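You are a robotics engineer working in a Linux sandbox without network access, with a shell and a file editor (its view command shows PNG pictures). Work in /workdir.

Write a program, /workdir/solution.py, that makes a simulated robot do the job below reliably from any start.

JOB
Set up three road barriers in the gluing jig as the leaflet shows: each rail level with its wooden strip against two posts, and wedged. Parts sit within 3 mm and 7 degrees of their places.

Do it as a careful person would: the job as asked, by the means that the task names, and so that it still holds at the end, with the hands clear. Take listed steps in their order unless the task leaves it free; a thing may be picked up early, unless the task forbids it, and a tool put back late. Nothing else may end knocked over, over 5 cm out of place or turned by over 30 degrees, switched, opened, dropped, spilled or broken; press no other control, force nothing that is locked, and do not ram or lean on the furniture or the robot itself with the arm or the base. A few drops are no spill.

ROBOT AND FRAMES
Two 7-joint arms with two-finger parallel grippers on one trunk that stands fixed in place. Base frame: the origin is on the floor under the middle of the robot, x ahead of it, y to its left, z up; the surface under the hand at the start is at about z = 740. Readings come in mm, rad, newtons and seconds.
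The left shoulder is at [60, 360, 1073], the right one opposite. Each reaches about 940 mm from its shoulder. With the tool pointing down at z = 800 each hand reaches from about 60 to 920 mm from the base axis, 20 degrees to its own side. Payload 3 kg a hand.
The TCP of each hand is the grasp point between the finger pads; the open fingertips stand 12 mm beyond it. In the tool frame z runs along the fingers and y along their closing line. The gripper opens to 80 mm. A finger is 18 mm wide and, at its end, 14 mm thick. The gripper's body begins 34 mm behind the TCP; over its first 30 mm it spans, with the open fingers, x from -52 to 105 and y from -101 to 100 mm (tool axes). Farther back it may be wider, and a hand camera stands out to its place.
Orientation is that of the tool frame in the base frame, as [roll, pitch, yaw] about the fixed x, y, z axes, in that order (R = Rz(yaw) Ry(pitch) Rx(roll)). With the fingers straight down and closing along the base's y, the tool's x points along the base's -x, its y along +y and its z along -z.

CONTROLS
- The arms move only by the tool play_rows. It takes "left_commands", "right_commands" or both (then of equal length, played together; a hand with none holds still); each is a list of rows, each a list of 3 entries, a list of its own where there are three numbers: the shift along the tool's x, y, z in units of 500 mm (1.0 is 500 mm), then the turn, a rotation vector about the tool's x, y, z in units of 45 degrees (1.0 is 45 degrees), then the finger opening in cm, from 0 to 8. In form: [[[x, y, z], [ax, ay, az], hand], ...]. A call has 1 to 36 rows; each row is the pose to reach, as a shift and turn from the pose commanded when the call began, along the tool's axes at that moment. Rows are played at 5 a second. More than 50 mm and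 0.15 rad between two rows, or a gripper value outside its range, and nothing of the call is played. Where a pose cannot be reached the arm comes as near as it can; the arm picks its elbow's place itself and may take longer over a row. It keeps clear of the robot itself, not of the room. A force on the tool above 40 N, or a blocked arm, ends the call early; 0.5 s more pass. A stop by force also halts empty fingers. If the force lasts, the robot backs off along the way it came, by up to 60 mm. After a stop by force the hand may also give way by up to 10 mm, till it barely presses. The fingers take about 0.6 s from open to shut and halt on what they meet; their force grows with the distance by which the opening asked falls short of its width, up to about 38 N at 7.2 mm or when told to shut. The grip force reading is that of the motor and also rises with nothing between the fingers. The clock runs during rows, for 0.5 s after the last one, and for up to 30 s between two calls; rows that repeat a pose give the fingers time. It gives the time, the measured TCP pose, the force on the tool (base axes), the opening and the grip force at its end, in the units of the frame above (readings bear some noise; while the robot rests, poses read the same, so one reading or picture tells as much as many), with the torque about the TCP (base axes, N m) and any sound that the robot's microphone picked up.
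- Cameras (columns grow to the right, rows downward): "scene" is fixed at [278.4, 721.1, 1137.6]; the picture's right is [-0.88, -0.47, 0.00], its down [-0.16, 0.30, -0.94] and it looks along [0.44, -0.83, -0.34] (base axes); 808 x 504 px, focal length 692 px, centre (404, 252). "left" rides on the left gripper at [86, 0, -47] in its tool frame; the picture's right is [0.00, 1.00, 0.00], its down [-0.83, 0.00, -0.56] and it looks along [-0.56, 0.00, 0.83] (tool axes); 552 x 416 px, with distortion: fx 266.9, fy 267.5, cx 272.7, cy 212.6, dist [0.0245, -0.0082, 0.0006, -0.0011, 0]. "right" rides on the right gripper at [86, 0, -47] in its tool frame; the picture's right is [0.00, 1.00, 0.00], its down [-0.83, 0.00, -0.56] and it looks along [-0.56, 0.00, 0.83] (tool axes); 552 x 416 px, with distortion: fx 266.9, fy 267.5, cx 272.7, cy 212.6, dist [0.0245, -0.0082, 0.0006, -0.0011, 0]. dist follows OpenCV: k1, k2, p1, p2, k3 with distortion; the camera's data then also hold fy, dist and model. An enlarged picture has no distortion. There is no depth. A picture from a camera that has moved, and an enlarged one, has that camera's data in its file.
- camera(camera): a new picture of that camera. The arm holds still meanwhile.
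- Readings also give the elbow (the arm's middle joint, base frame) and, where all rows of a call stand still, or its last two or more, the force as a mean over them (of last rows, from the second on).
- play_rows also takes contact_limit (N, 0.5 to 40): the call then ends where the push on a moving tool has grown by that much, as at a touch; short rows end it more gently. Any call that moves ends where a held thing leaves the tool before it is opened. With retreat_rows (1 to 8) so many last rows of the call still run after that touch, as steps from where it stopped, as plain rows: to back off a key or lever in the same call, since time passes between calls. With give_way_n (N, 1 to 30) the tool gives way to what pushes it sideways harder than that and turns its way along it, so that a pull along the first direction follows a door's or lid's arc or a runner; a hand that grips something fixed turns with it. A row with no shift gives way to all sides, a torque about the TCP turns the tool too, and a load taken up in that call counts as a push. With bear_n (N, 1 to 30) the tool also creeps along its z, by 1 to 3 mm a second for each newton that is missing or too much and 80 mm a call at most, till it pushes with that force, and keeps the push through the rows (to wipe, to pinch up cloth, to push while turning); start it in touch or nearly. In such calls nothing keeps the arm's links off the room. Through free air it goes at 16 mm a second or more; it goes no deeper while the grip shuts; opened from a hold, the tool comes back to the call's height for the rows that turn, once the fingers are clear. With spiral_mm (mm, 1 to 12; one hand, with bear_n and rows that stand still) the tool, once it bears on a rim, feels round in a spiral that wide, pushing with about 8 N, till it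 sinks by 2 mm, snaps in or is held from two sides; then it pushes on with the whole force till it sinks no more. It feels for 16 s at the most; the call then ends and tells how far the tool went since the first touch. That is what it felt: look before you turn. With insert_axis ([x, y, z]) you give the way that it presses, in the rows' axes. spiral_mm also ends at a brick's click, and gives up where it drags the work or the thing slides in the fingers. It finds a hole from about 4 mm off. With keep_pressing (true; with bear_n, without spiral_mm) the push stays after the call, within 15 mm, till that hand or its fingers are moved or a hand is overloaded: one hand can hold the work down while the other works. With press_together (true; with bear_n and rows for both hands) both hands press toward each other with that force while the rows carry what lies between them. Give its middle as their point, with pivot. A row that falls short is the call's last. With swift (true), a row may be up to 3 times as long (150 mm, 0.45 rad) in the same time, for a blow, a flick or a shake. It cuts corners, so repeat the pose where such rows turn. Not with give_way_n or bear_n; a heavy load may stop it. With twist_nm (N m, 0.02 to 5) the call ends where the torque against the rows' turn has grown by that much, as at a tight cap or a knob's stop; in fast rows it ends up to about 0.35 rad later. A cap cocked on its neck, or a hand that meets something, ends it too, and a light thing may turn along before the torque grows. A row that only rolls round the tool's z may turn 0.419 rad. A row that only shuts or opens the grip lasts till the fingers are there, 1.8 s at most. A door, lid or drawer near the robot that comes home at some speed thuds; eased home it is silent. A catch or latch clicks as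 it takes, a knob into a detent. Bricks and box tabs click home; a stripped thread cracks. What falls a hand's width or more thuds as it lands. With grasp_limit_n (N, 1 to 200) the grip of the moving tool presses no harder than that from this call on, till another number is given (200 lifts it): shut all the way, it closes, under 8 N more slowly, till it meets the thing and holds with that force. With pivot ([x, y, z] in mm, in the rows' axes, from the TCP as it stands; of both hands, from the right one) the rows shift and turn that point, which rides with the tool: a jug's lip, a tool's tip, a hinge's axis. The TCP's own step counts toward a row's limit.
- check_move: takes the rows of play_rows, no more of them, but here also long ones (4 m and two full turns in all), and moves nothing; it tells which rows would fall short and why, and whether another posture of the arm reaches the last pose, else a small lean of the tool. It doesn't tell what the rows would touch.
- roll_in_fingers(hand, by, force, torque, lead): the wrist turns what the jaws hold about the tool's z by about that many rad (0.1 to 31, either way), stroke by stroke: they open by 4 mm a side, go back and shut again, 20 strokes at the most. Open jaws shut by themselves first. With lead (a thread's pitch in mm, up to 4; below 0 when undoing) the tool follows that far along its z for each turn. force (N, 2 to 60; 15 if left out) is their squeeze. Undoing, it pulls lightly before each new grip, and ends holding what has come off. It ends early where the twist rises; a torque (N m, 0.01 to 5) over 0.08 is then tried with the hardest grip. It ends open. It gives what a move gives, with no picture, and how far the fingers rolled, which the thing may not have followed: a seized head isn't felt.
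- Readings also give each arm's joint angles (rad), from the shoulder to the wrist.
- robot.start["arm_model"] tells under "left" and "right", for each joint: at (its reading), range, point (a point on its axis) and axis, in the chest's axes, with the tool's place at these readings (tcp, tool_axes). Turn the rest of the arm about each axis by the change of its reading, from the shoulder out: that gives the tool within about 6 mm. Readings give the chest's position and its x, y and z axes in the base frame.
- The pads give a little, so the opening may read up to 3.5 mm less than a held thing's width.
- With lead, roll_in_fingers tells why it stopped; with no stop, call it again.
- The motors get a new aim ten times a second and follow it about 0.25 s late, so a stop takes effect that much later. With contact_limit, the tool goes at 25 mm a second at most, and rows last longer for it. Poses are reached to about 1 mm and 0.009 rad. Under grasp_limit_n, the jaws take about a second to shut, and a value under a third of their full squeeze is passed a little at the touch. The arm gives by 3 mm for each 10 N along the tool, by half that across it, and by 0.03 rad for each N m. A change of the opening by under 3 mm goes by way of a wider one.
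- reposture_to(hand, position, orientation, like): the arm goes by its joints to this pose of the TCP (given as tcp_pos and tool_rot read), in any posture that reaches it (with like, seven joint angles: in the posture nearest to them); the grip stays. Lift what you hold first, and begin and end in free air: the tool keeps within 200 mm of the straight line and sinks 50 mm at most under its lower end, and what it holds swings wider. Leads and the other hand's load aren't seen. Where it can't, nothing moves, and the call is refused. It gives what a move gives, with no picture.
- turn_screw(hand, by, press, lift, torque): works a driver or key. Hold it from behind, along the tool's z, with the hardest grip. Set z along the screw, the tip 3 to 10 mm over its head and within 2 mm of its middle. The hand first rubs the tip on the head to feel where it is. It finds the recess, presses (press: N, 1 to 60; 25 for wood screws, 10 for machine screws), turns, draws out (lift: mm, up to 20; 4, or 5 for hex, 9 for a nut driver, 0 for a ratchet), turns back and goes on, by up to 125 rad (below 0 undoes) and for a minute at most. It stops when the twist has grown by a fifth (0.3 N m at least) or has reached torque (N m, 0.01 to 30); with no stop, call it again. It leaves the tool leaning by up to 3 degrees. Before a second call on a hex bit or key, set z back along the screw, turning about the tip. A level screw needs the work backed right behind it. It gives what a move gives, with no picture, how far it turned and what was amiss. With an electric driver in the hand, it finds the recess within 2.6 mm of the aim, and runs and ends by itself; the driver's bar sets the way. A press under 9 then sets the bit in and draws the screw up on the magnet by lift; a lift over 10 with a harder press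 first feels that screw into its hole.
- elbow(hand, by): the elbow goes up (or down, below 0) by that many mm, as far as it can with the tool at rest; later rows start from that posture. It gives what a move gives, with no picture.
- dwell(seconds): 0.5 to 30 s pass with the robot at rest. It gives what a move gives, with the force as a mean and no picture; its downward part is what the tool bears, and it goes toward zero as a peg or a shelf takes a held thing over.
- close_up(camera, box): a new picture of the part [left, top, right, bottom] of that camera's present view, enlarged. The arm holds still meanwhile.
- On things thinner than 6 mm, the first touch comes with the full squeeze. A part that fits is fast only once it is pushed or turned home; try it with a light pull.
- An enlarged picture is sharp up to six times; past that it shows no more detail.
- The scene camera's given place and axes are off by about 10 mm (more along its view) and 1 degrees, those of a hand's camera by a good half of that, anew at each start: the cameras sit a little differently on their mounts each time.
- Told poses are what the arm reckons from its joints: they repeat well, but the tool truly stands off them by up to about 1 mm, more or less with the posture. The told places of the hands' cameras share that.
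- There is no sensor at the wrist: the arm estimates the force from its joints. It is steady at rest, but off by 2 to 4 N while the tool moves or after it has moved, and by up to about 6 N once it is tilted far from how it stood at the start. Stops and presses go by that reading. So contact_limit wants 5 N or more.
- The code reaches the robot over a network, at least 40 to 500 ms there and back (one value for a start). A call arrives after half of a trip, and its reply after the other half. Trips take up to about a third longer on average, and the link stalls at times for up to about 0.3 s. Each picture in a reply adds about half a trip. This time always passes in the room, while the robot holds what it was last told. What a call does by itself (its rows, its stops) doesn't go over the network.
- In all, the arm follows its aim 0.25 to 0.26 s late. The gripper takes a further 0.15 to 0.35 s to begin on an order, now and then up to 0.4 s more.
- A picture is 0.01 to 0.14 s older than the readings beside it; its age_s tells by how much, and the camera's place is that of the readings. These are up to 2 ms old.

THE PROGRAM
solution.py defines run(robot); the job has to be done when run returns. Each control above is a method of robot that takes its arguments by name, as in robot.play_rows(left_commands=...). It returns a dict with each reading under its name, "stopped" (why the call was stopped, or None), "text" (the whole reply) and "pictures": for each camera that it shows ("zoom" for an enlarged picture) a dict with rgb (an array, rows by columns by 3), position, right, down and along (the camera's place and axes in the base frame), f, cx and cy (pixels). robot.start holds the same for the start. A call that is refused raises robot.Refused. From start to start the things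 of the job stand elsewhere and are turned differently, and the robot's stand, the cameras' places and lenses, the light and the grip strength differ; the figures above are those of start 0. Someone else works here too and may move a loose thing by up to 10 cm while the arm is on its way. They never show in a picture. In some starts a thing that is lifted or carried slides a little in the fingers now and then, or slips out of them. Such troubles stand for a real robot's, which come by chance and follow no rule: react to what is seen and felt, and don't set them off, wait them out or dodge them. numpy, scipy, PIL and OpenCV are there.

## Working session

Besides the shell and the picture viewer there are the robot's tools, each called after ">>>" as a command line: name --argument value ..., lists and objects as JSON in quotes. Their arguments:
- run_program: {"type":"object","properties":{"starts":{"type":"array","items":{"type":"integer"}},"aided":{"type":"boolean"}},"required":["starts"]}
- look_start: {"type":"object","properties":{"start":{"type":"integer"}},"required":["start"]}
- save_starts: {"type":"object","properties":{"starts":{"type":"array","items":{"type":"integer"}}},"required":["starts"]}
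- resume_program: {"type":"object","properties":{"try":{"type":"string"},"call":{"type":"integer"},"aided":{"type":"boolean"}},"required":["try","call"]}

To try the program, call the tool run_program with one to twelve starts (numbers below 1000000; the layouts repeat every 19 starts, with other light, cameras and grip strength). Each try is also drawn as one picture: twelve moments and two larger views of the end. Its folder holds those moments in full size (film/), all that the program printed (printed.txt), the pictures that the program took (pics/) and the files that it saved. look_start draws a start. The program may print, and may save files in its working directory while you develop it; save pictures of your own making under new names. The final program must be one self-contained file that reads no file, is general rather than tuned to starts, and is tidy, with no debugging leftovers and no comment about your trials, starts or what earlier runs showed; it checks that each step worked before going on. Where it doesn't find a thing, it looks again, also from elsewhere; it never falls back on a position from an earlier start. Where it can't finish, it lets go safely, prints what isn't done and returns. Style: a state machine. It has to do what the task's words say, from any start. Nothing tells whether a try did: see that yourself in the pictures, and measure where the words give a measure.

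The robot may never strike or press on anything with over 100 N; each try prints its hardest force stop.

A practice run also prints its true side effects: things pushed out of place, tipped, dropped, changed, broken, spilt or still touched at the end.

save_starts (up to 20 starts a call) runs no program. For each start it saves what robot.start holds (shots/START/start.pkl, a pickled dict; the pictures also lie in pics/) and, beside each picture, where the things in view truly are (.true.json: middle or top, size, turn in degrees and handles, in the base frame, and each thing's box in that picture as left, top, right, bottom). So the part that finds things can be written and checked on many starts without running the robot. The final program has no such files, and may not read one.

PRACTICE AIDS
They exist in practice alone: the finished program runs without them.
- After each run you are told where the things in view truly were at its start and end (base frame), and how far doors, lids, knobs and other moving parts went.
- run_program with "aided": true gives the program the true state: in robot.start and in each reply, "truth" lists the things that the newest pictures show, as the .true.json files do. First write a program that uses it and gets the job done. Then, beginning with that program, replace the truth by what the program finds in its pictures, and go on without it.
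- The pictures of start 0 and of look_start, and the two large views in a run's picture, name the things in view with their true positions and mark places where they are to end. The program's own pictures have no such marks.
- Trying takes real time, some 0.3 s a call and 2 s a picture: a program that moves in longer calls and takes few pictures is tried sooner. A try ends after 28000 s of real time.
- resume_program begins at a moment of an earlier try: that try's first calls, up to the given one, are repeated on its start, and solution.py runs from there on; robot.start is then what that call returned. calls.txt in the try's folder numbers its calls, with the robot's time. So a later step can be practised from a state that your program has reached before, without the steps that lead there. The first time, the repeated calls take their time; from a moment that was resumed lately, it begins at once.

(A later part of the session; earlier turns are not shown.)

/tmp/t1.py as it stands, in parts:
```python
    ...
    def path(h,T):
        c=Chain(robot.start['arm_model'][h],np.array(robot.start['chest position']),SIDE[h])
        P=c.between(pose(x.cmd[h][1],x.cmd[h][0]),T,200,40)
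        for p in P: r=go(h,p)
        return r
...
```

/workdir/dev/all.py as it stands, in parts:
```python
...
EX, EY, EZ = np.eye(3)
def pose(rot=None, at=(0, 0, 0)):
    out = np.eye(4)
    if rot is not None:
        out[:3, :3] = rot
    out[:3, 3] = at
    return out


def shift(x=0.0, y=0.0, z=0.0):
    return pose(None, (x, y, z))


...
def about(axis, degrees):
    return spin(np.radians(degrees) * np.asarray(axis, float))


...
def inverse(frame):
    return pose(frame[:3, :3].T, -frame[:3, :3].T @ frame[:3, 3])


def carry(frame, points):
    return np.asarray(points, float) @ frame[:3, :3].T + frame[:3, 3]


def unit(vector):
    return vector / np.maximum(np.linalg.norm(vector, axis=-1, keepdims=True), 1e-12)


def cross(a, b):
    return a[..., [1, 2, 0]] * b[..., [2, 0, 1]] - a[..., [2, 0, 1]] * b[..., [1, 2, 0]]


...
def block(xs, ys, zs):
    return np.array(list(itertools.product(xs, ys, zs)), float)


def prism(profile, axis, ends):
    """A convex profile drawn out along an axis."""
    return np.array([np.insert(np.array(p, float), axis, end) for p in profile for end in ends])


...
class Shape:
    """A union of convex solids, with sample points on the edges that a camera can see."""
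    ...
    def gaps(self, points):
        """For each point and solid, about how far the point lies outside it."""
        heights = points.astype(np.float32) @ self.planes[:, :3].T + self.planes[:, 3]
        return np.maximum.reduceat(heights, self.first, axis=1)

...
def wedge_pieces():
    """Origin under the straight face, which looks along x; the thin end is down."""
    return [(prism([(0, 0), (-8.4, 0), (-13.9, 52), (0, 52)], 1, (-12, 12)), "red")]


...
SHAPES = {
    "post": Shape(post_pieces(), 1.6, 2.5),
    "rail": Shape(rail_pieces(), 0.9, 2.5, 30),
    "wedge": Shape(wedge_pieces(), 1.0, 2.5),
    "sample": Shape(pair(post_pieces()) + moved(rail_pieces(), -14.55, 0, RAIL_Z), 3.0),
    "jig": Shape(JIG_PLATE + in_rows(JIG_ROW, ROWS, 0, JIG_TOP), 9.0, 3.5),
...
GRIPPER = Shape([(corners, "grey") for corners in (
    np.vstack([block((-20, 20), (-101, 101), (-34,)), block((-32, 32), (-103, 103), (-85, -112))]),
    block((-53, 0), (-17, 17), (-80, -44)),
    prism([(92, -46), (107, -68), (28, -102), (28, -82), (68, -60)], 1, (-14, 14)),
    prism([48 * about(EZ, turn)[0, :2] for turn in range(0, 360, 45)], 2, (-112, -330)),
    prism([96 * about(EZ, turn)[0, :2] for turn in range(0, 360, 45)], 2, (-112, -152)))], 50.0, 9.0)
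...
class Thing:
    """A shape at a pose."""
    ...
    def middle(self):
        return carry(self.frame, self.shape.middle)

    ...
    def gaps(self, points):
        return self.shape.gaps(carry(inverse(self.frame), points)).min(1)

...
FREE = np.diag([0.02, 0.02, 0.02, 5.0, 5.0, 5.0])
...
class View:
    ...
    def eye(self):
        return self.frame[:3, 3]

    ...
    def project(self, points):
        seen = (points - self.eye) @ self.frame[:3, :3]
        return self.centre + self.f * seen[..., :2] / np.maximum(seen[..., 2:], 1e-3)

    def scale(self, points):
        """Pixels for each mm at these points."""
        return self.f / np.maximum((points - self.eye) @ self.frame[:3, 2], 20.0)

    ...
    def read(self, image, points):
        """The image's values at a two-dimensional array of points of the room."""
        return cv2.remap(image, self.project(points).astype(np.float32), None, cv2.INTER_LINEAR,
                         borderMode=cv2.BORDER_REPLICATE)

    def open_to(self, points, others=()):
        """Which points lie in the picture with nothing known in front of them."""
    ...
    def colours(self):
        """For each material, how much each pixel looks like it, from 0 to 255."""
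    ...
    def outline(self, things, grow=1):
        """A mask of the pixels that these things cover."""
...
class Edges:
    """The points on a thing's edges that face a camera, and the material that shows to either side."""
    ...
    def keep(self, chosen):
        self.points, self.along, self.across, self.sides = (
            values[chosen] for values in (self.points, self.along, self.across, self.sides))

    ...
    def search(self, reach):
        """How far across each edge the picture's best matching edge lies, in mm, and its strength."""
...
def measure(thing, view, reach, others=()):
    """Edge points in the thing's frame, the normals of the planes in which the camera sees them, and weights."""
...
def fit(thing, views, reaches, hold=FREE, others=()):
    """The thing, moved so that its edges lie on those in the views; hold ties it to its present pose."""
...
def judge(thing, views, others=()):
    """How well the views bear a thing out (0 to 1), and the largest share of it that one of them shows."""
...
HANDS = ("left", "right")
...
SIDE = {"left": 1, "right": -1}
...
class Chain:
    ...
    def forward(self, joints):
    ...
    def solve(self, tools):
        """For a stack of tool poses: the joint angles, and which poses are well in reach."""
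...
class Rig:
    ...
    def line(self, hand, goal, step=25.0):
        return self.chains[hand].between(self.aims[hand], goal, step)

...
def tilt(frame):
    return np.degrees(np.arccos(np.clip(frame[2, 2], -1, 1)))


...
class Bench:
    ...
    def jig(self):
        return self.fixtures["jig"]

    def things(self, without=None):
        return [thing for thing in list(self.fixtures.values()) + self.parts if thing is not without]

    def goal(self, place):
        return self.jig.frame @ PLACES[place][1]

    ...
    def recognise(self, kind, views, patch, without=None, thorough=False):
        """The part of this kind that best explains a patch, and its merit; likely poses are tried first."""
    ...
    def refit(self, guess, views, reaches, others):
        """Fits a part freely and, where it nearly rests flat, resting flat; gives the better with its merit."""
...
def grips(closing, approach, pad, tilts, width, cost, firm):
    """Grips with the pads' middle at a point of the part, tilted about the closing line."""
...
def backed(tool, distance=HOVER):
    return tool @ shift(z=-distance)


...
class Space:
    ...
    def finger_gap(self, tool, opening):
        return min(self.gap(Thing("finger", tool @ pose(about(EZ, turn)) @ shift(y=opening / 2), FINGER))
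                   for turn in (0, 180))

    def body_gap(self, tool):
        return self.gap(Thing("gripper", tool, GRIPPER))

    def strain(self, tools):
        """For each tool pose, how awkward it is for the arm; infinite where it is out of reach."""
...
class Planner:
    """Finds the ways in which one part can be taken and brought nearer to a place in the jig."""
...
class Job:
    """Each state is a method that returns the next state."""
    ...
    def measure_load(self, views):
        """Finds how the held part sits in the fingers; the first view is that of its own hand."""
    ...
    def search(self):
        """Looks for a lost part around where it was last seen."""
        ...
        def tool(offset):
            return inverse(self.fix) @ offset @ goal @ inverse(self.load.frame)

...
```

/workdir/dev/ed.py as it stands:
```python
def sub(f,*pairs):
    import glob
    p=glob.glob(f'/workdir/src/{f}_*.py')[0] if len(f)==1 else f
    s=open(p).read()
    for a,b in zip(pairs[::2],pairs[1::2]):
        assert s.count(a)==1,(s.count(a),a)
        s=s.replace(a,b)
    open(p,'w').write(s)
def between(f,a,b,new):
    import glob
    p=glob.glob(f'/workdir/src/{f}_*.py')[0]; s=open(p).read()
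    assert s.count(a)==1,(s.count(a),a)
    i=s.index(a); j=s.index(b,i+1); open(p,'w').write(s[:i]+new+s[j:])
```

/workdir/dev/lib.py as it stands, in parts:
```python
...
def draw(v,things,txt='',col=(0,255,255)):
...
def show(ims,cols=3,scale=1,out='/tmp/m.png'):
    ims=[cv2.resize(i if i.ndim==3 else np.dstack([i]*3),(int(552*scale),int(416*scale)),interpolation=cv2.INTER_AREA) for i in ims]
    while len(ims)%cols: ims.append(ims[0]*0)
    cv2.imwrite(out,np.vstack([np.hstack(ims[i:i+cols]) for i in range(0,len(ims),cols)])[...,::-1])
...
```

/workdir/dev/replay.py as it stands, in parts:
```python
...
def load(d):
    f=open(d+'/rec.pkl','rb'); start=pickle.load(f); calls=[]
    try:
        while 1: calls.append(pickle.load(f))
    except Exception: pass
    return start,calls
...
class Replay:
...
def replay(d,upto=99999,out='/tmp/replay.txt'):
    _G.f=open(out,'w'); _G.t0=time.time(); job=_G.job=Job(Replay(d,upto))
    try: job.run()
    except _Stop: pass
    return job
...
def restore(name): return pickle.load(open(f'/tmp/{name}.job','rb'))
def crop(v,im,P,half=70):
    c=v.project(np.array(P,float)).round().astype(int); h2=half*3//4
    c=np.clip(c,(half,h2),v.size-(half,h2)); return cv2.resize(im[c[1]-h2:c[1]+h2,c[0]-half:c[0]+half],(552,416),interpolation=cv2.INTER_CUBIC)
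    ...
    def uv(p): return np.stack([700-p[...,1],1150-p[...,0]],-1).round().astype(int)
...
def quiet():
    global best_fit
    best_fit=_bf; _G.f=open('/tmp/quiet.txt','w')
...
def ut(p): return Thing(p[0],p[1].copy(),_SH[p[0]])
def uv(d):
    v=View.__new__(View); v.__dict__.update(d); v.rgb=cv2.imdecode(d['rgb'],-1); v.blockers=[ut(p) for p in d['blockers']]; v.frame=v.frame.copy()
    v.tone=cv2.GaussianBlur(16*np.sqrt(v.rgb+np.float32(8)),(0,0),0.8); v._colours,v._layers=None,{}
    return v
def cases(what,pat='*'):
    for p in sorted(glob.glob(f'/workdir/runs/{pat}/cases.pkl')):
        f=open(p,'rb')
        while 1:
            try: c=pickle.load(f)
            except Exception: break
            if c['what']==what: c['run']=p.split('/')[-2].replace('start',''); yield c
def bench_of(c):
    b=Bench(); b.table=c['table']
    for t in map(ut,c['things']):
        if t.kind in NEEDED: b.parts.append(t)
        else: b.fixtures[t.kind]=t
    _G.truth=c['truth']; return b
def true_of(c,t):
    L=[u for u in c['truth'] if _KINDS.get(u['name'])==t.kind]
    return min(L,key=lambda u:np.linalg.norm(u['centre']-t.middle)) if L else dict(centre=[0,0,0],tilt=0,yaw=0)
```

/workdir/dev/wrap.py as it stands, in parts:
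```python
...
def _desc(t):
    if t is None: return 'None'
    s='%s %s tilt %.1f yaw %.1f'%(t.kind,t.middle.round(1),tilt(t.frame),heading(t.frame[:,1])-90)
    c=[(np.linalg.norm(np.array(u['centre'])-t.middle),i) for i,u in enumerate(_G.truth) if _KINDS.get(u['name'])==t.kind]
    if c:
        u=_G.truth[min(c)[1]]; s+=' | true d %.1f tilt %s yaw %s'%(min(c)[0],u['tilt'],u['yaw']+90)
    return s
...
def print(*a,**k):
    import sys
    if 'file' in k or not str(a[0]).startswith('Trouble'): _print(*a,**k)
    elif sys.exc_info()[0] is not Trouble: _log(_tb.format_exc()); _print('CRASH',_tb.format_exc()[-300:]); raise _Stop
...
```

```bash
cd /workdir; export OMP_NUM_THREADS=1; python3 - <<'E'
exec(open('/workdir/dev/replay.py').read()); quiet()
job=restore('015_start1'); b=job.bench
for t in b.things(): t.shape=SHAPES[t.kind]
part=min(b.parts,key=lambda p:np.linalg.norm(p.middle[:2]-(530,20)))
P=Planner(job.rig,b,part)
start,_=load('/workdir/runs/013_start1'); print(start['arm_model']['left']['range'])
for h in HANDS:
    S=P.spaces[h]
    for g in grips(EX,-EZ,(0,0,30),[-SIDE[h]*a for a in (20,25,30,35,40,45,50,60)],22.5,0,True):
        t=b.goal(1)@g.frame
        if t[1,0]*SIDE[h]>0: continue
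        q,ok=S.chain.solve(t); G=Thing('g',t,GRIPPER)
        print(h,round(180-tilt(t)),S.strain([t,backed(t),shift(z=92)@t]),round(S.body_gap(t),1),round(S.finger_gap(t,27),1),q,ok,np.linalg.norm(S.chain.forward(q)[1]-t[:3,3]).round(),[(o.kind,round(float(G.gaps(o.skin).min()))) for o in b.things() if G.gaps(o.skin).min()<6])
E
```

```text
[[-2.86234, 2.86234], [-1.72788, 1.72788], [-2.86234, 2.86234], [0.10472, 3.03687], [-2.86234, 2.86234], [-0.57596, 3.12414], [-3.64774, 2.07694]]
left 20 [inf inf inf] 15.9 13.1 [[0.38 1.47 0.   0.72 0.35 1.14 1.78]] [False] 167.0 []
left 25 [ inf 9.21  inf] 15.7 12.2 [[0.37 1.4  0.   0.72 0.47 1.07 1.73]] [False] 93.0 []
left 30 [  inf  7.41 11.45] 13.7 11.2 [[0.36 1.39 0.   0.72 0.58 1.03 1.65]] [False] 65.0 []
left 35 [ inf 6.42 9.85] 13.3 10.0 [[0.34 1.38 0.   0.72 0.69 1.02 1.57]] [False] 48.0 []
left 40 [ inf 5.96 8.95] 11.5 8.6 [[0.33 1.38 0.   0.72 0.8  1.01 1.49]] [False] 36.0 []
left 45 [ inf 5.94 8.49] 2.8 7.2 [[0.32 1.38 0.   0.72 0.91 1.02 1.42]] [False] 28.0 [('wedge', 3)]
left 50 [ inf 6.28 8.37] -5.0 5.5 [[0.31 1.39 0.   0.72 1.01 1.04 1.34]] [False] 26.0 [('wedge', -5)]
left 60 [ inf 7.96 8.91] -17.9 2.0 [[0.28 1.43 0.   0.72 1.2  1.1  1.22]] [False] 37.0 [('jig', 3), ('post board', 1), ('wedge', -18)]
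right 20 [inf inf inf] 7.5 12.3 [[0.38 1.47 0.   0.72 0.36 1.13 1.78]] [False] 164.0 []
right 25 [ inf 9.06  inf] 7.4 12.2 [[0.37 1.4  0.   0.72 0.47 1.06 1.73]] [False] 90.0 []
right 30 [  inf  7.27 11.28] 5.7 12.3 [[0.36 1.38 0.   0.72 0.58 1.03 1.65]] [False] 64.0 [('leaflet', 6)]
right 35 [ inf 6.28 9.71] 5.6 12.7 [[0.34 1.38 0.   0.72 0.69 1.01 1.57]] [False] 46.0 [('leaflet', 6)]
right 40 [ inf 5.83 8.81] 2.2 13.0 [[0.33 1.38 0.   0.72 0.8  1.01 1.49]] [False] 33.0 [('leaflet', 2)]
right 45 [ inf 5.8  8.36] 1.8 13.0 [[0.32 1.38 0.   0.72 0.91 1.02 1.42]] [False] 26.0 [('leaflet', 2)]
right 50 [ inf 6.18 8.24] -0.8 12.6 [[0.31 1.39 0.   0.72 1.01 1.04 1.34]] [False] 23.0 [('jig', 6), ('leaflet', 0), ('post', -1)]
right 60 [ inf 7.8  8.77] -14.3 12.3 [[0.28 1.43 0.   0.72 1.21 1.1  1.22]] [False] 35.0 [('jig', -10), ('leaflet', -5), ('post', -14)]
```

View /tmp/m.png

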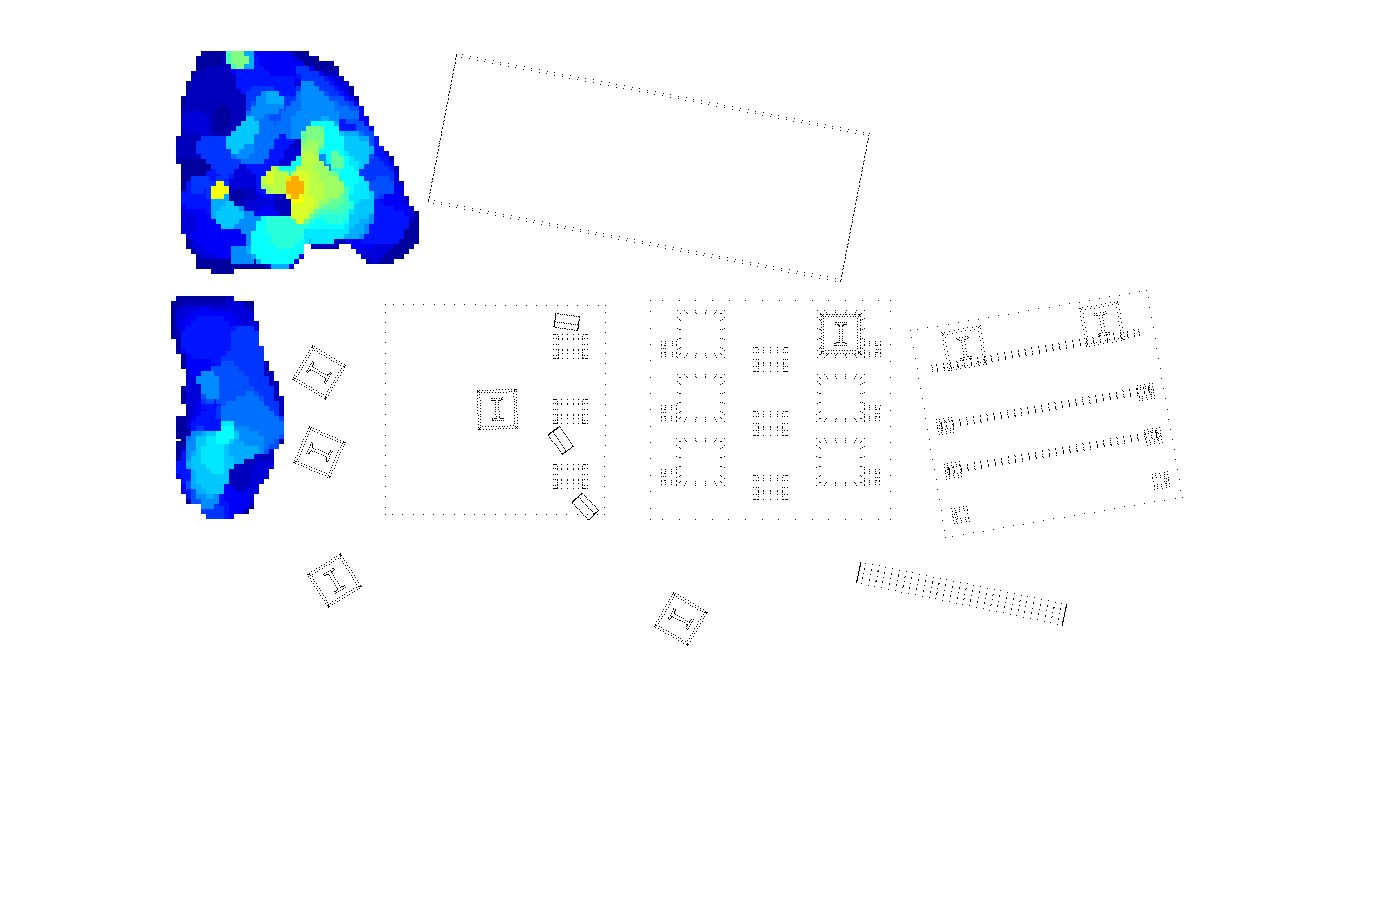

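```bash
cd /workdir; cat /tmp/h1.log; export OMP_NUM_THREADS=1; python3 - <<'E'
exec(open('/workdir/dev/replay.py').read()); quiet()
job=restore('015_start1'); b=job.bench
C=job.rig.chains['left']
for q4 in (.1,.3,.4,.5,.6,.72,.9,1.1):
    p=C.forward(np.array([[0,1.4,0,q4,0,1,0]]))[2][0]; print(q4,np.linalg.norm(p[5]-p[1]).round(1),end=' | ')
print()
for low in (.72,.55):
  C.low[3]=low
  for back in (0,3,5,8):
    out=[]
    for a in (0,10,20,30,38,45):
        g=[g for g in grips(EX,-EZ,(0,0,30),[-a],22.5,0,True) if g.frame[1,0]>0][0]
        xs=np.arange(740,880,2); T=np.array([pose(about(EY,-back),(x,0,758))@g.frame for x in xs]); ok=C.solve(T)[1]
        out.append(int(xs[ok].max()))
    print(low,back,out)
E
```

```text
runs/015_start1 131 105
0.1 707.4 | 0.3 716.9 | 0.4 719.0 | 0.5 719.3 | 0.6 717.8 | 0.72 713.7 | 0.9 702.7 | 1.1 683.9 | Traceback (most recent call last):
  File "<stdin>", line 6, in <module>
  File "/workdir/dev/wrap.py", line 67, in print
    if 'file' in k or not str(a[0]).startswith('Trouble'): _print(*a,**k)
                              ~^^^
IndexError: tuple index out of range
```

```bash
cd /workdir; sed -i "s/if 'file' in k or not str(a\[0\])/if 'file' in k or not a or not str(a[0])/" dev/wrap.py; export OMP_NUM_THREADS=1; python3 - <<'E'
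exec(open('/workdir/dev/replay.py').read()); quiet()
job=restore('015_start1'); b=job.bench
C=job.rig.chains['left']
for low in (.72,.6):
  C.low[3]=low
  for back in (0,3,5,8):
    out=[]
    for a in (0,10,20,30,38,45):
        g=[g for g in grips(EX,-EZ,(0,0,30),[-a],22.5,0,True) if g.frame[1,0]>0][0]
        xs=np.arange(740,880,2); T=np.array([pose(about(EY,-back),(x,0,758))@g.frame for x in xs]); ok=C.solve(T)[1]
        out.append(int(xs[ok].max()))
    print(low,back,out)
E
cat /tmp/h1.log; ps aux | grep harvest | head -3
```

```text
0.72 0 [772, 786, 798, 806, 810, 812]
0.72 3 [784, 798, 810, 816, 820, 820]
0.72 5 [790, 806, 816, 822, 826, 826]
0.72 8 [802, 816, 826, 832, 834, 832]
0.6 0 [776, 792, 804, 812, 816, 818]
0.6 3 [788, 802, 814, 822, 824, 826]
0.6 5 [796, 810, 822, 828, 830, 830]
0.6 8 [806, 822, 832, 836, 838, 838]
runs/015_start1 131 105
All three barriers are set up and wedged.
runs/015_start0 632 147
agent     3560  0.0  0.0   4320  2608 ?        S    14:10   0:00 grep harvest
```

```bash
cd /workdir; export OMP_NUM_THREADS=1; rm -f /tmp/m.png; python3 - <<'E'
exec(open('/workdir/dev/replay.py').read()); quiet()
ims=[]
for pat,ns in (('015_start0',(422,438)),('015_start4',(301,))):
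  for c in cases('load',pat):
    if c['n'] in ns:
        job=Job.__new__(Job); job.bench=bench_of(c); job.load=ut(c['load']); V=[uv(v) for v in c['views']]
        s=job.measure_load(V)
        ims+=[draw(v,[s],'%d %.2f %.2f'%(c['n'],*judge(s,[v],job.bench.things()))) for v in V]
show(ims,2)
E
sleep 100; cat /tmp/h1.log
```

```text
runs/015_start1 131 105
All three barriers are set up and wedged.
runs/015_start0 632 147
All three barriers are set up and wedged.
runs/015_start3 564 193
```

View /tmp/m.png

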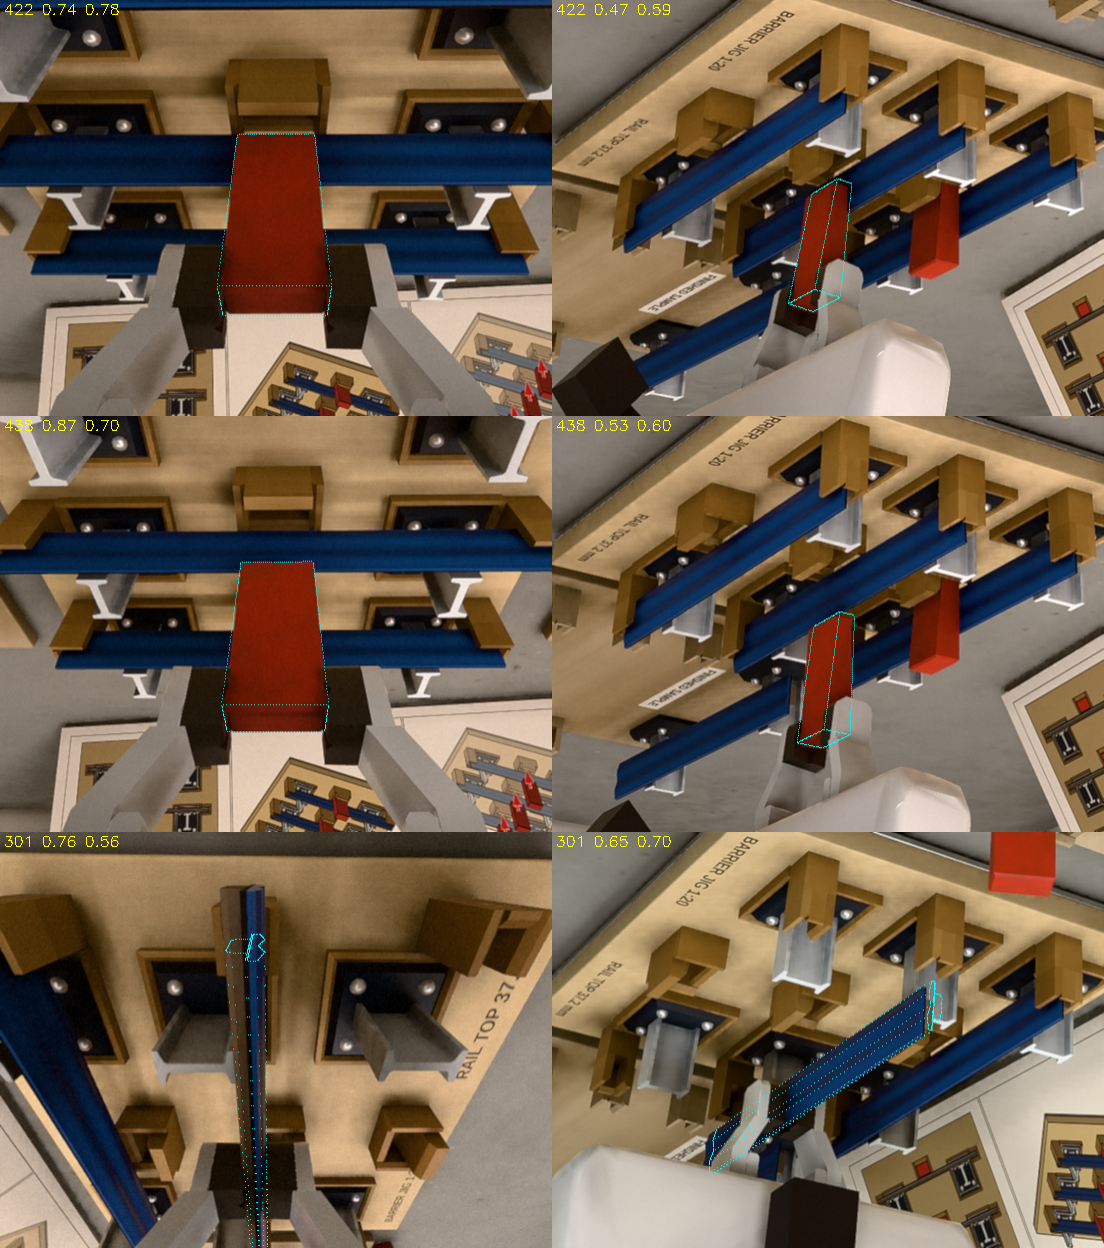

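```bash
cd /workdir; export OMP_NUM_THREADS=1; cat > dev/b_load.py <<'E'
exec(open('/workdir/dev/replay.py').read()); quiet()
import collections
def offset(c,b):
    J=[u for u in c['truth'] if u['name']=='gluing jig']
    return np.r_[b.jig.frame[:2,3]-J[0]['centre'][:2],b.table-740] if J else np.zeros(3)
def bench_load(kinds=('post','rail','wedge'),pat='*',slip=False,every=1,verbose=True):
    R=collections.defaultdict(list); rng=np.random.default_rng(1); t0=time.time()
    for i,c in enumerate(cases('load',pat)):
        r=rng.uniform(-1,1,3)
        if c['load'][0] not in kinds or i%every or not c['truth']: continue
        job=Job.__new__(Job); job.bench=b=bench_of(c); job.load=ut(c['load']); V=[uv(v) for v in c['views']]
        if slip: job.load.frame=pose(about(EY,14*r[0]),(8*r[1],0,8*r[2]))@job.load.frame
        try: s=job.measure_load(V)
        except Trouble: print('TROUBLE',c['run'],c['n']); continue
        u=true_of(c,s); e=s.middle-offset(c,b)-u['centre']; t=tilt(s.frame)
        dt=min(abs(t-u['tilt']),abs(180-t-u['tilt'])); m=judge(s,V,b.things())[0]
        R[s.kind,len(V)].append((*e,np.linalg.norm(e),dt,m))
        if verbose and(np.linalg.norm(e)>2.5 or dt>3): print('  ',c['run'],c['n'],s.kind,len(V),e.round(1),round(dt,1),round(m,2))
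    for k,v in sorted(R.items()):
        v=np.array(v); print(k,len(v),'bias',np.median(v[:,:3],0),'d med %.2f p90 %.2f'%tuple(np.percentile(v[:,3],[50,90])),'bad',int(((v[:,3]>2.5)|(v[:,4]>3)).sum()),'tilt p90 %.1f'%np.percentile(v[:,4],90),'merit min %.2f med %.2f'%(v[:,5].min(),np.median(v[:,5])))
    print('s',round(time.time()-t0))
E
python3 - <<'E'
exec(open('/workdir/dev/b_load.py').read())
bench_load(verbose=False); bench_load(slip=True,verbose=False)
E
```

```text
('post', 1) 4 bias [-0.38  0.51  0.46] d med 0.88 p90 1.22 bad 0 tilt p90 0.2 merit min 0.76 med 0.79
('post', 2) 59 bias [ 0.04 -0.07  0.25] d med 0.61 p90 1.15 bad 1 tilt p90 0.6 merit min 0.63 med 0.79
('rail', 1) 7 bias [-0.22  1.09  0.52] d med 1.21 p90 2.98 bad 2 tilt p90 2.0 merit min 0.83 med 0.86
('rail', 2) 47 bias [-0.29  0.2   0.29] d med 0.95 p90 8.17 bad 10 tilt p90 1.3 merit min 0.68 med 0.80
('wedge', 1) 14 bias [-0.52  0.29 -0.92] d med 2.21 p90 3.05 bad 7 tilt p90 5.7 merit min 0.89 med 0.96
('wedge', 2) 38 bias [-0.74 -0.05  0.75] d med 1.11 p90 3.86 bad 9 tilt p90 3.5 merit min 0.62 med 0.82
s 26
('post', 1) 4 bias [-0.09  0.4   0.28] d med 0.74 p90 1.09 bad 2 tilt p90 4.9 merit min 0.71 med 0.75
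('post', 2) 59 bias [0.03 0.02 0.52] d med 0.75 p90 2.07 bad 11 tilt p90 3.3 merit min 0.51 med 0.77
('rail', 1) 7 bias [ 0.41  0.15 -1.9 ] d med 2.40 p90 7.80 bad 3 tilt p90 3.4 merit min 0.73 med 0.83
('rail', 2) 47 bias [-0.22  0.25  0.38] d med 0.98 p90 3.01 bad 8 tilt p90 1.1 merit min 0.60 med 0.82
('wedge', 1) 14 bias [ 0.5   0.71 -1.15] d med 2.67 p90 23.70 bad 10 tilt p90 22.7 merit min 0.69 med 0.88
('wedge', 2) 38 bias [-0.83 -0.07  0.65] d med 1.53 p90 16.02 bad 17 tilt p90 26.3 merit min 0.49 med 0.78
s 102
```

```bash
cd /workdir; export OMP_NUM_THREADS=1; rm -f /tmp/m.png; cat >> dev/b_load.py <<'E'
def marks(v,t,reach,others=(),half=90):
    """enlarged crop with model points (cyan) and found edges (yellow)"""
    e=Edges(t,v,1.2/v.scale(t.middle)); e.keep(v.open_to(e.points,others)); off,st=e.search(reach)
    c=np.clip(v.project(t.middle).round().astype(int),(half,half*3//4),v.size-(half,half*3//4)); k=276/half
    im=crop(v,v.rgb,t.middle,half)
    for p,q,s,w in zip(v.project(e.points),v.project(e.points+off[:,None]*e.across),st,e.weights):
        a,b=(tuple(((x-c+(half,half*3//4)+.5)*k).round().astype(int).tolist()) for x in (p,q))
        if w>.1:
            cv2.circle(im,a,1,(0,255,255),-1)
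            if s>3: cv2.line(im,a,b,(255,255,0))
    return im
E
python3 - <<'E'
exec(open('/workdir/dev/b_load.py').read())
ims=[]
for pat,ns in (('015_start0',(438,)),):
  for c in cases('load',pat):
    if c['n'] in ns:
        job=Job.__new__(Job); job.bench=bench_of(c); job.load=ut(c['load']); V=[uv(v) for v in c['views']]
        s=job.measure_load(V); O=job.bench.things()
        ims+=[marks(V[0],s,3,O,160),marks(V[1],s,3,O,120),crop(V[1],V[1].colours['red'],s.middle,120),crop(V[1],V[1].rgb//2+V[1].outline(V[1].blockers,0)[...,None]*100,s.middle,120)]
        print(_desc(s),offset(c,job.bench),true_of(c,s)['centre'])
        for vs in (V,V[1:]):
            f=fit(s,vs,(4,4,3,2,1,.6),FREE,O); print(_desc(f),[judge(f,[v],O)[0] for v in V])
show(ims,2)
E
```

```text
wedge [ 727.1 -121.2  828.6] tilt 0.3 yaw -0.4 | true d 4.0 tilt 4 yaw 0.0 [ 0.52 -0.81  0.94] [730.0, -120.0, 826.0]
wedge [ 726.8 -121.   828.7] tilt 1.0 yaw -2.2 | true d 4.3 tilt 4 yaw 0.0 [np.float64(0.8176229190037412), np.float64(0.5617973482631174)]
wedge [ 726.8 -120.7  830. ] tilt 4.5 yaw -2.2 | true d 5.2 tilt 4 yaw 0.0 [np.float64(0.46729043587200825), np.float64(0.7981598136408721)]
```

View /tmp/m.png

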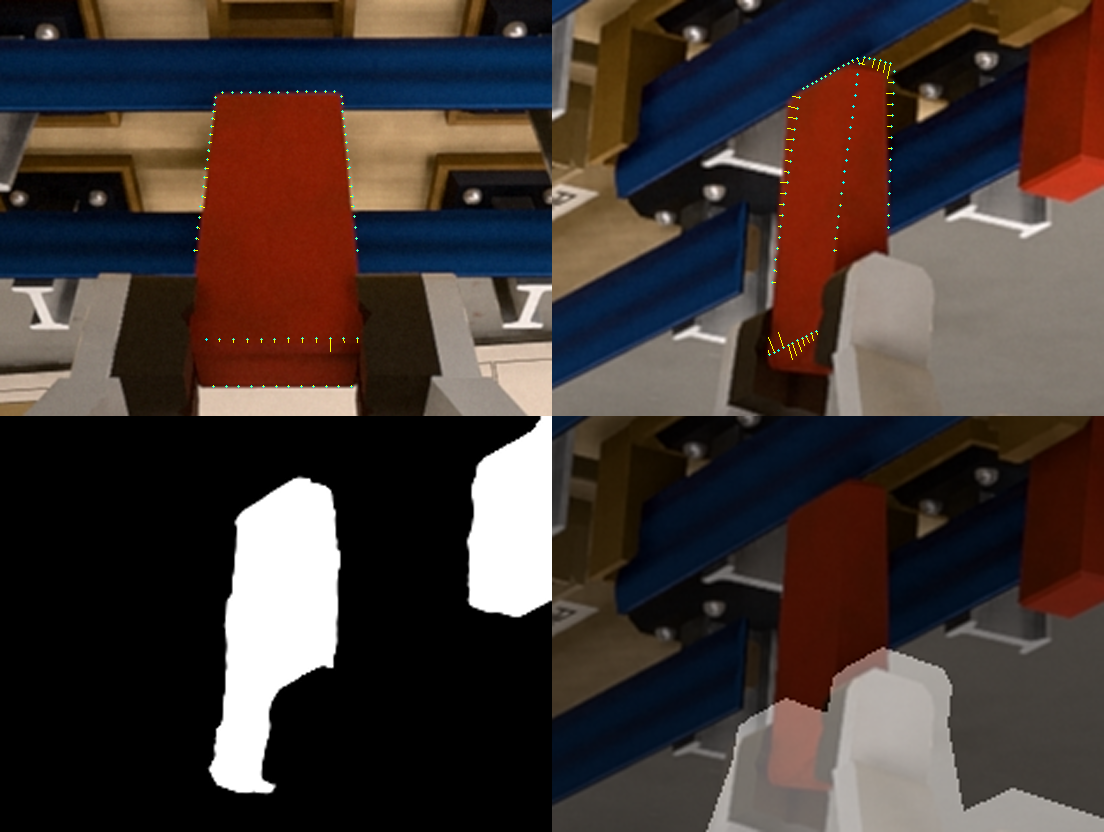

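```bash
cd /workdir; export OMP_NUM_THREADS=1; rm -f /tmp/m.png; python3 - <<'E'
exec(open('/workdir/dev/b_load.py').read())
L=[]
for what in ('recheck','make_out'):
  for c in cases(what):
    b=bench_of(c)
    if what=='recheck':
        p=b.things()[c['index']]
        if p.kind!='wedge': continue
        v=uv(c['views'][0]); O=b.things(p); s,m=b.refit(p,[v],(3,1.5,.8),O)
    else:
        if c['kinds']!=['wedge']: continue
        v=uv(c['views'][0]); O=b.things(); s,m=b.recognise('wedge',[v],c['patch'])
    if s is None or m<.6: continue
    d=unit(carry(inverse(s.frame),v.eye)-s.shape.middle)
    L.append((-abs(d[1]),c['run'],c['n'],v,s,O,m))
L.sort(key=lambda r:r[0]); ims=[]
for k,run,n,v,s,O,m in L[:6]:
    print(run,n,round(k,2),round(m,2),v.scale(s.middle).round(1),_desc(s)); ims.append(marks(v,s,1.5,O,int(min(270,40*v.scale(s.middle)))))
show(ims,3)
E
```

```text
015_4 401 -0.77 0.89 4.5 wedge [613.9 134.1 774.4] tilt 0.0 yaw -244.9 | true d 1.0 tilt 0 yaw 114.0
015_1 57 -0.76 0.86 4.1 wedge [828.8 134.8 772.3] tilt 0.9 yaw -7.4 | true d 137.8 tilt 0 yaw 48.0
015_4 372 -0.73 0.91 4.5 wedge [613.2 134.1 774.4] tilt 0.0 yaw -244.9 | true d 0.5 tilt 0 yaw 114.0
015_4 402 -0.64 0.9 4.9 wedge [520.7 125.6 766.4] tilt 0.0 yaw -60.1 | true d 1.0 tilt 0 yaw -60.0
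015_4 373 -0.58 0.92 5.0 wedge [520.1 125.6 766.4] tilt 0.0 yaw -59.4 | true d 0.7 tilt 0 yaw -60.0
015_3 57 -0.57 0.85 4.5 wedge [679.5 113.1 775.1] tilt 0.0 yaw -165.1 | true d 64.3 tilt 0 yaw 48.0
```

View /tmp/m.png

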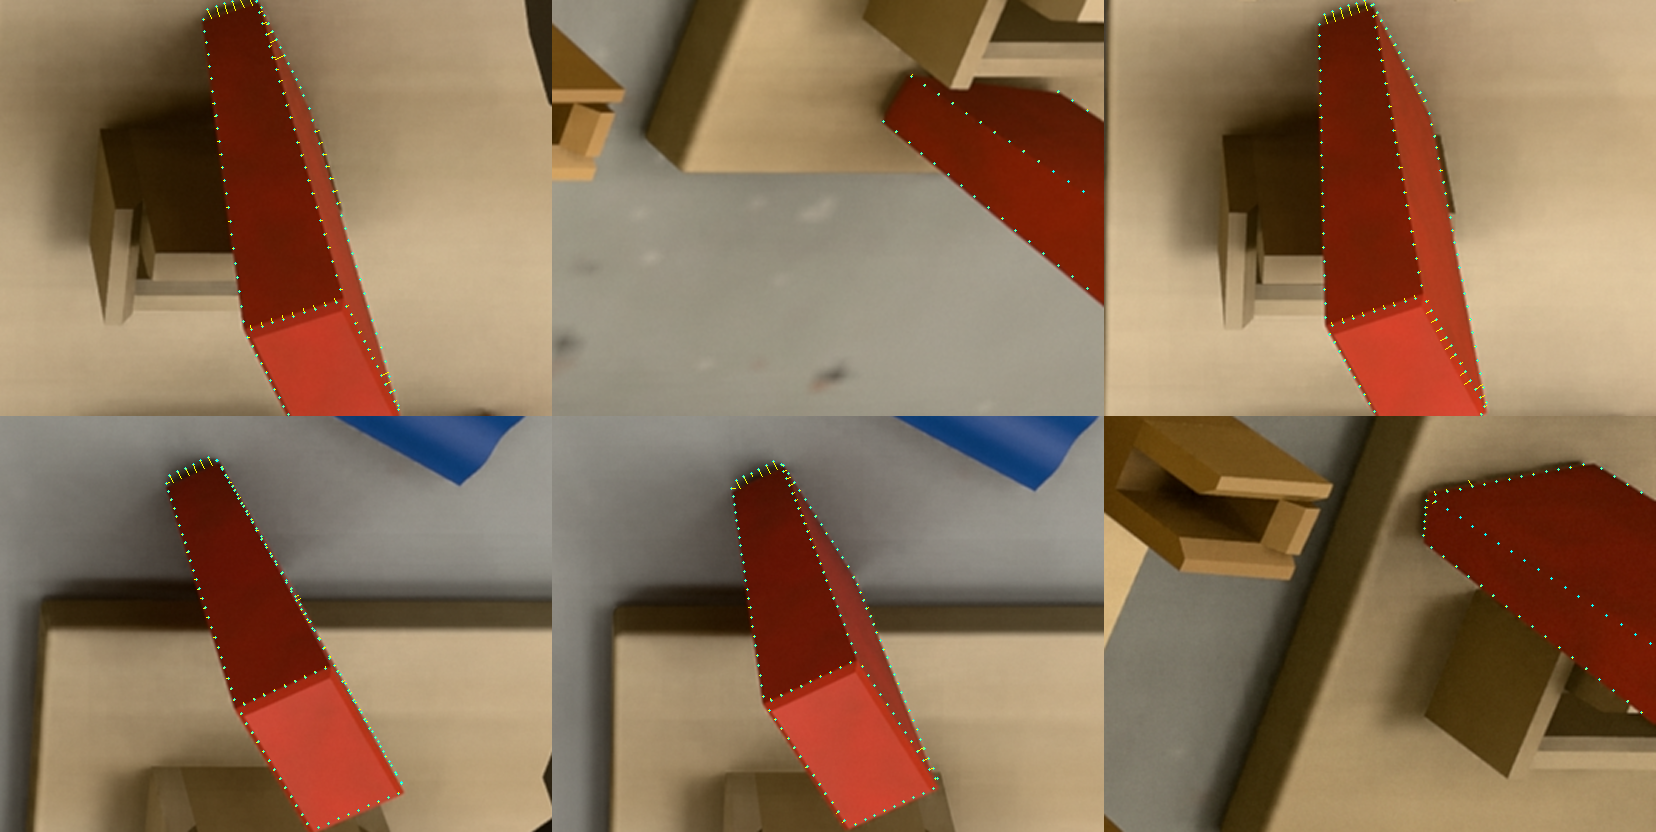

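```bash
cd /workdir; export OMP_NUM_THREADS=1; rm -f /tmp/m.png; python3 - <<'E'
exec(open('/workdir/dev/b_load.py').read())
L=[]
for c in cases('recheck'):
    b=bench_of(c); p=b.things()[c['index']]
    if p.kind!='wedge' or tilt(p.frame)<30: continue
    v=uv(c['views'][0]); O=b.things(p); s,m=b.refit(p,[v],(3,1.5,.8),O)
    d=unit(carry(inverse(s.frame),v.eye)-s.shape.middle)
    if all(np.linalg.norm(d-l[0])>.15 for l in L): L.append((d,c['run'],c['n'],v,s,O,m))
L.sort(key=lambda r:r[0][2]); ims=[]
for k,run,n,v,s,O,m in L[:6]:
    print(run,n,k,round(m,2)); P=carry(s.frame,(-4,0,2)); im=crop(v,v.rgb,P,int(min(270,17*v.scale(P)))); ims.append((255*(im/255)**.6).astype(np.uint8))
show(ims,3,.8)
E
```

```text
015_3 74 [ 0.76 -0.22 -0.61] 0.94
015_3 483 [-0.82  0.03 -0.57] 0.78
015_3 458 [ 0.84 -0.02 -0.54] 0.85
015_3 62 [ 0.8  -0.54 -0.27] 0.88
015_0 513 [-0.99  0.    0.16] 0.97
015_0 486 [-0.94 -0.2   0.26] 0.86
```

View /tmp/m.png

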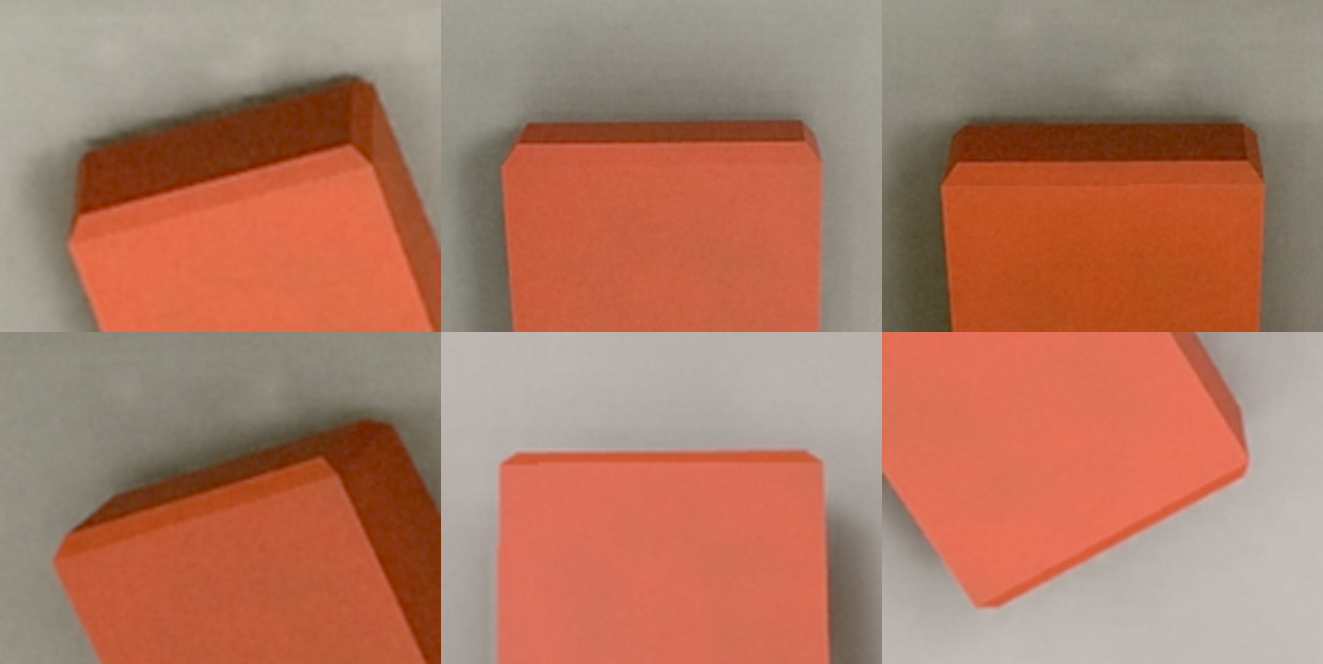

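```bash
cd /workdir; export OMP_NUM_THREADS=1; cat > dev/shape2.py <<'E'
exec(open('/workdir/dev/b_load.py').read())
def shapefit(kind,pieces,p0,data,step,rounds=4,most=60,prior=.5):
    """data: (views, frame, others). Joint Gauss-Newton on shape parameters with the poses eliminated."""
    p=np.array(p0,float); data=[list(d) for d in data]
    for it in range(rounds):
        sh=Shape(pieces(p),step,30,most); C=lambda q:np.vstack([c for c,_ in pieces(q)])
        dC=[(C(p+.01*np.eye(len(p))[k])-C(p))/.01 for k in range(len(p))]
        dP=[d[sh.ends[:,0]]*(1-sh.shares)+d[sh.ends[:,1]]*sh.shares for d in dC]; tree=cKDTree(sh.points)
        H=np.eye(len(p))*prior; g=prior*(p-p0); E=[]; M=[]
        for d in data:
            t=fit(Thing(kind,d[1],sh),d[0],(1.5,1,.6) if it==0 else(.8,.6),FREE,d[2]); d[1]=t.frame; J=[];r=[];W=[]; M.append(judge(t,d[0],d[2])[0])
            for v in d[0]:
                pts,n,w=measure(t,v,.9,d[2])
                if not len(pts): continue
                i=tree.query(pts)[1]; pl=carry(t.frame,pts); e=((pl-v.eye)*n).sum(1)
                J.append(np.c_[np.array([((q[i]@t.frame[:3,:3].T)*n).sum(1) for q in dP]).T,n,cross(pl-t.middle,n)]); r.append(e); W.append(w/(1+(e/.25)**2))
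            J,r,W=np.vstack(J),np.concatenate(r),np.concatenate(W); A=(J.T*W)@J; b=(J.T*W)@r; k=len(p); I=np.linalg.inv(A[k:,k:]+FREE)
            H+=A[:k,:k]-A[:k,k:]@I@A[k:,:k]; g=g+b[:k]-A[:k,k:]@I@b[k:]; E.append(np.sqrt((W*r*r).sum()/W.sum()))
        p-=np.linalg.solve(H,g); print(p.round(2),np.mean(E).round(3),np.mean(M).round(3))
    return p
def gather(kind,every=1,least=.6):
    D=[]
    for c in cases('recheck'):
        b=bench_of(c); p=b.things()[c['index']]
        if p.kind==kind:
            v=uv(c['views'][0]); O=b.things(p); s,m=b.refit(p,[v],(3,1.5,.8),O)
            if m>least and np.linalg.norm(true_of(c,s)['centre']-s.middle)<2.5: D.append(([v],s.frame,O))
    for c in cases('load'):
        if c['load'][0]==kind and len(c['views'])==2:
            b=bench_of(c); V=[uv(v) for v in c['views']]; t=Thing(kind,V[0].tool@c['load'][1])
            if np.linalg.norm(true_of(c,t)['centre']-t.middle)<2.5: D.append((V,t.frame,b.things()))
    return D[::every]
E
python3 - <<'E'
exec(open('/workdir/dev/shape2.py').read())
def pieces(p):
    t0,t1,w,cb,hb,ct,ht=p; T=lambda z:t0+(t1-t0)*z/52
    return [(np.vstack([block((-T(z)+c,-c),(-w+c,w-c),(z,)) for z,c in ((0,cb),(hb,0),(52-ht,0),(52,ct))]),'red')]
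D=gather('wedge'); print(len(D))
shapefit('wedge',pieces,[8.4,13.9,12,1.2,1.2,1,1],D,1.0,5)
E
```

```text
75
[ 8.74 14.03 12.01  1.25  1.17  0.86  0.98] 0.117 0.893
[ 8.86 14.07 12.02  1.24  1.14  0.83  0.99] 0.101 0.907
[ 8.9  14.08 12.03  1.27  1.1   0.83  1.01] 0.096 0.91
[ 8.91 14.09 12.04  1.27  1.08  0.82  1.01] 0.095 0.911
[ 8.92 14.09 12.04  1.28  1.06  0.82  1.02] 0.095 0.911
```

```bash
cd /workdir; export OMP_NUM_THREADS=1; python3 - <<'E'
import sys; sys.path.insert(0,'dev')
from ed import *
sub('b','''    return [(prism([(0, 0), (-8.4, 0), (-13.9, 52), (0, 52)], 1, (-12, 12)), "red")]
''','''    levels = [block((bevel - 8.85 - z / 10, -bevel), (bevel - 12, 12 - bevel), (z,))
              for z, bevel in ((0, 1.2), (1.2, 0), (51.1, 0), (52, 0.9))]
    return [(np.vstack(levels), "red")]
''')
E
rm -f /tmp/m.png; python3 - <<'E'
exec(open('/workdir/dev/shape2.py').read())
bench_load(('wedge',),verbose=False)
L=[]
for what in ('recheck','load'):
  for c in cases(what):
    b=bench_of(c)
    if what=='recheck': p=b.things()[c['index']]
    else: p=Thing(c['load'][0],c['views'][0]['tool']@c['load'][1])
    if p.kind!='rail' or np.linalg.norm(true_of(c,p)['centre']-p.middle)>3: continue
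    for d in c['views']:
        v=uv(d)
        for y in (-105,105):
            P=carry(p.frame,[(0,y,0)]); e=unit(carry(inverse(p.frame),v.eye)-(0,y,0))
            if v.open_to(P,b.things(p))[0] and e[1]*y>30: L.append((-v.scale(P)[0]*abs(e[1]),c['run'],c['n'],v,P[0],e))
L.sort(key=lambda r:r[0]); ims=[]
for k,run,n,v,P,e in L[:6]:
    print(run,n,round(k,1),e); im=crop(v,v.rgb,P,int(min(270,19*v.scale(P)))); ims.append((255*(im/255)**.6).astype(np.uint8))
show(ims,3,.7)
E
```

```text
('wedge', 1) 14 bias [-0.96  0.28 -0.33] d med 2.48 p90 3.39 bad 7 tilt p90 6.0 merit min 0.79 med 0.88
('wedge', 2) 38 bias [-0.37 -0.06  0.41] d med 0.81 p90 4.39 bad 8 tilt p90 3.0 merit min 0.61 med 0.88
s 7
015_0 319 -7.2 [0.01 0.85 0.53]
015_0 316 -7.1 [0.02 0.85 0.52]
015_0 304 -4.8 [0.   0.73 0.69]
015_0 300 -3.2 [-0.84 -0.55 -0.02]
015_0 304 -3.1 [-0.84 -0.54 -0.02]
015_0 348 -2.1 [ 0.93  0.37 -0.02]
```

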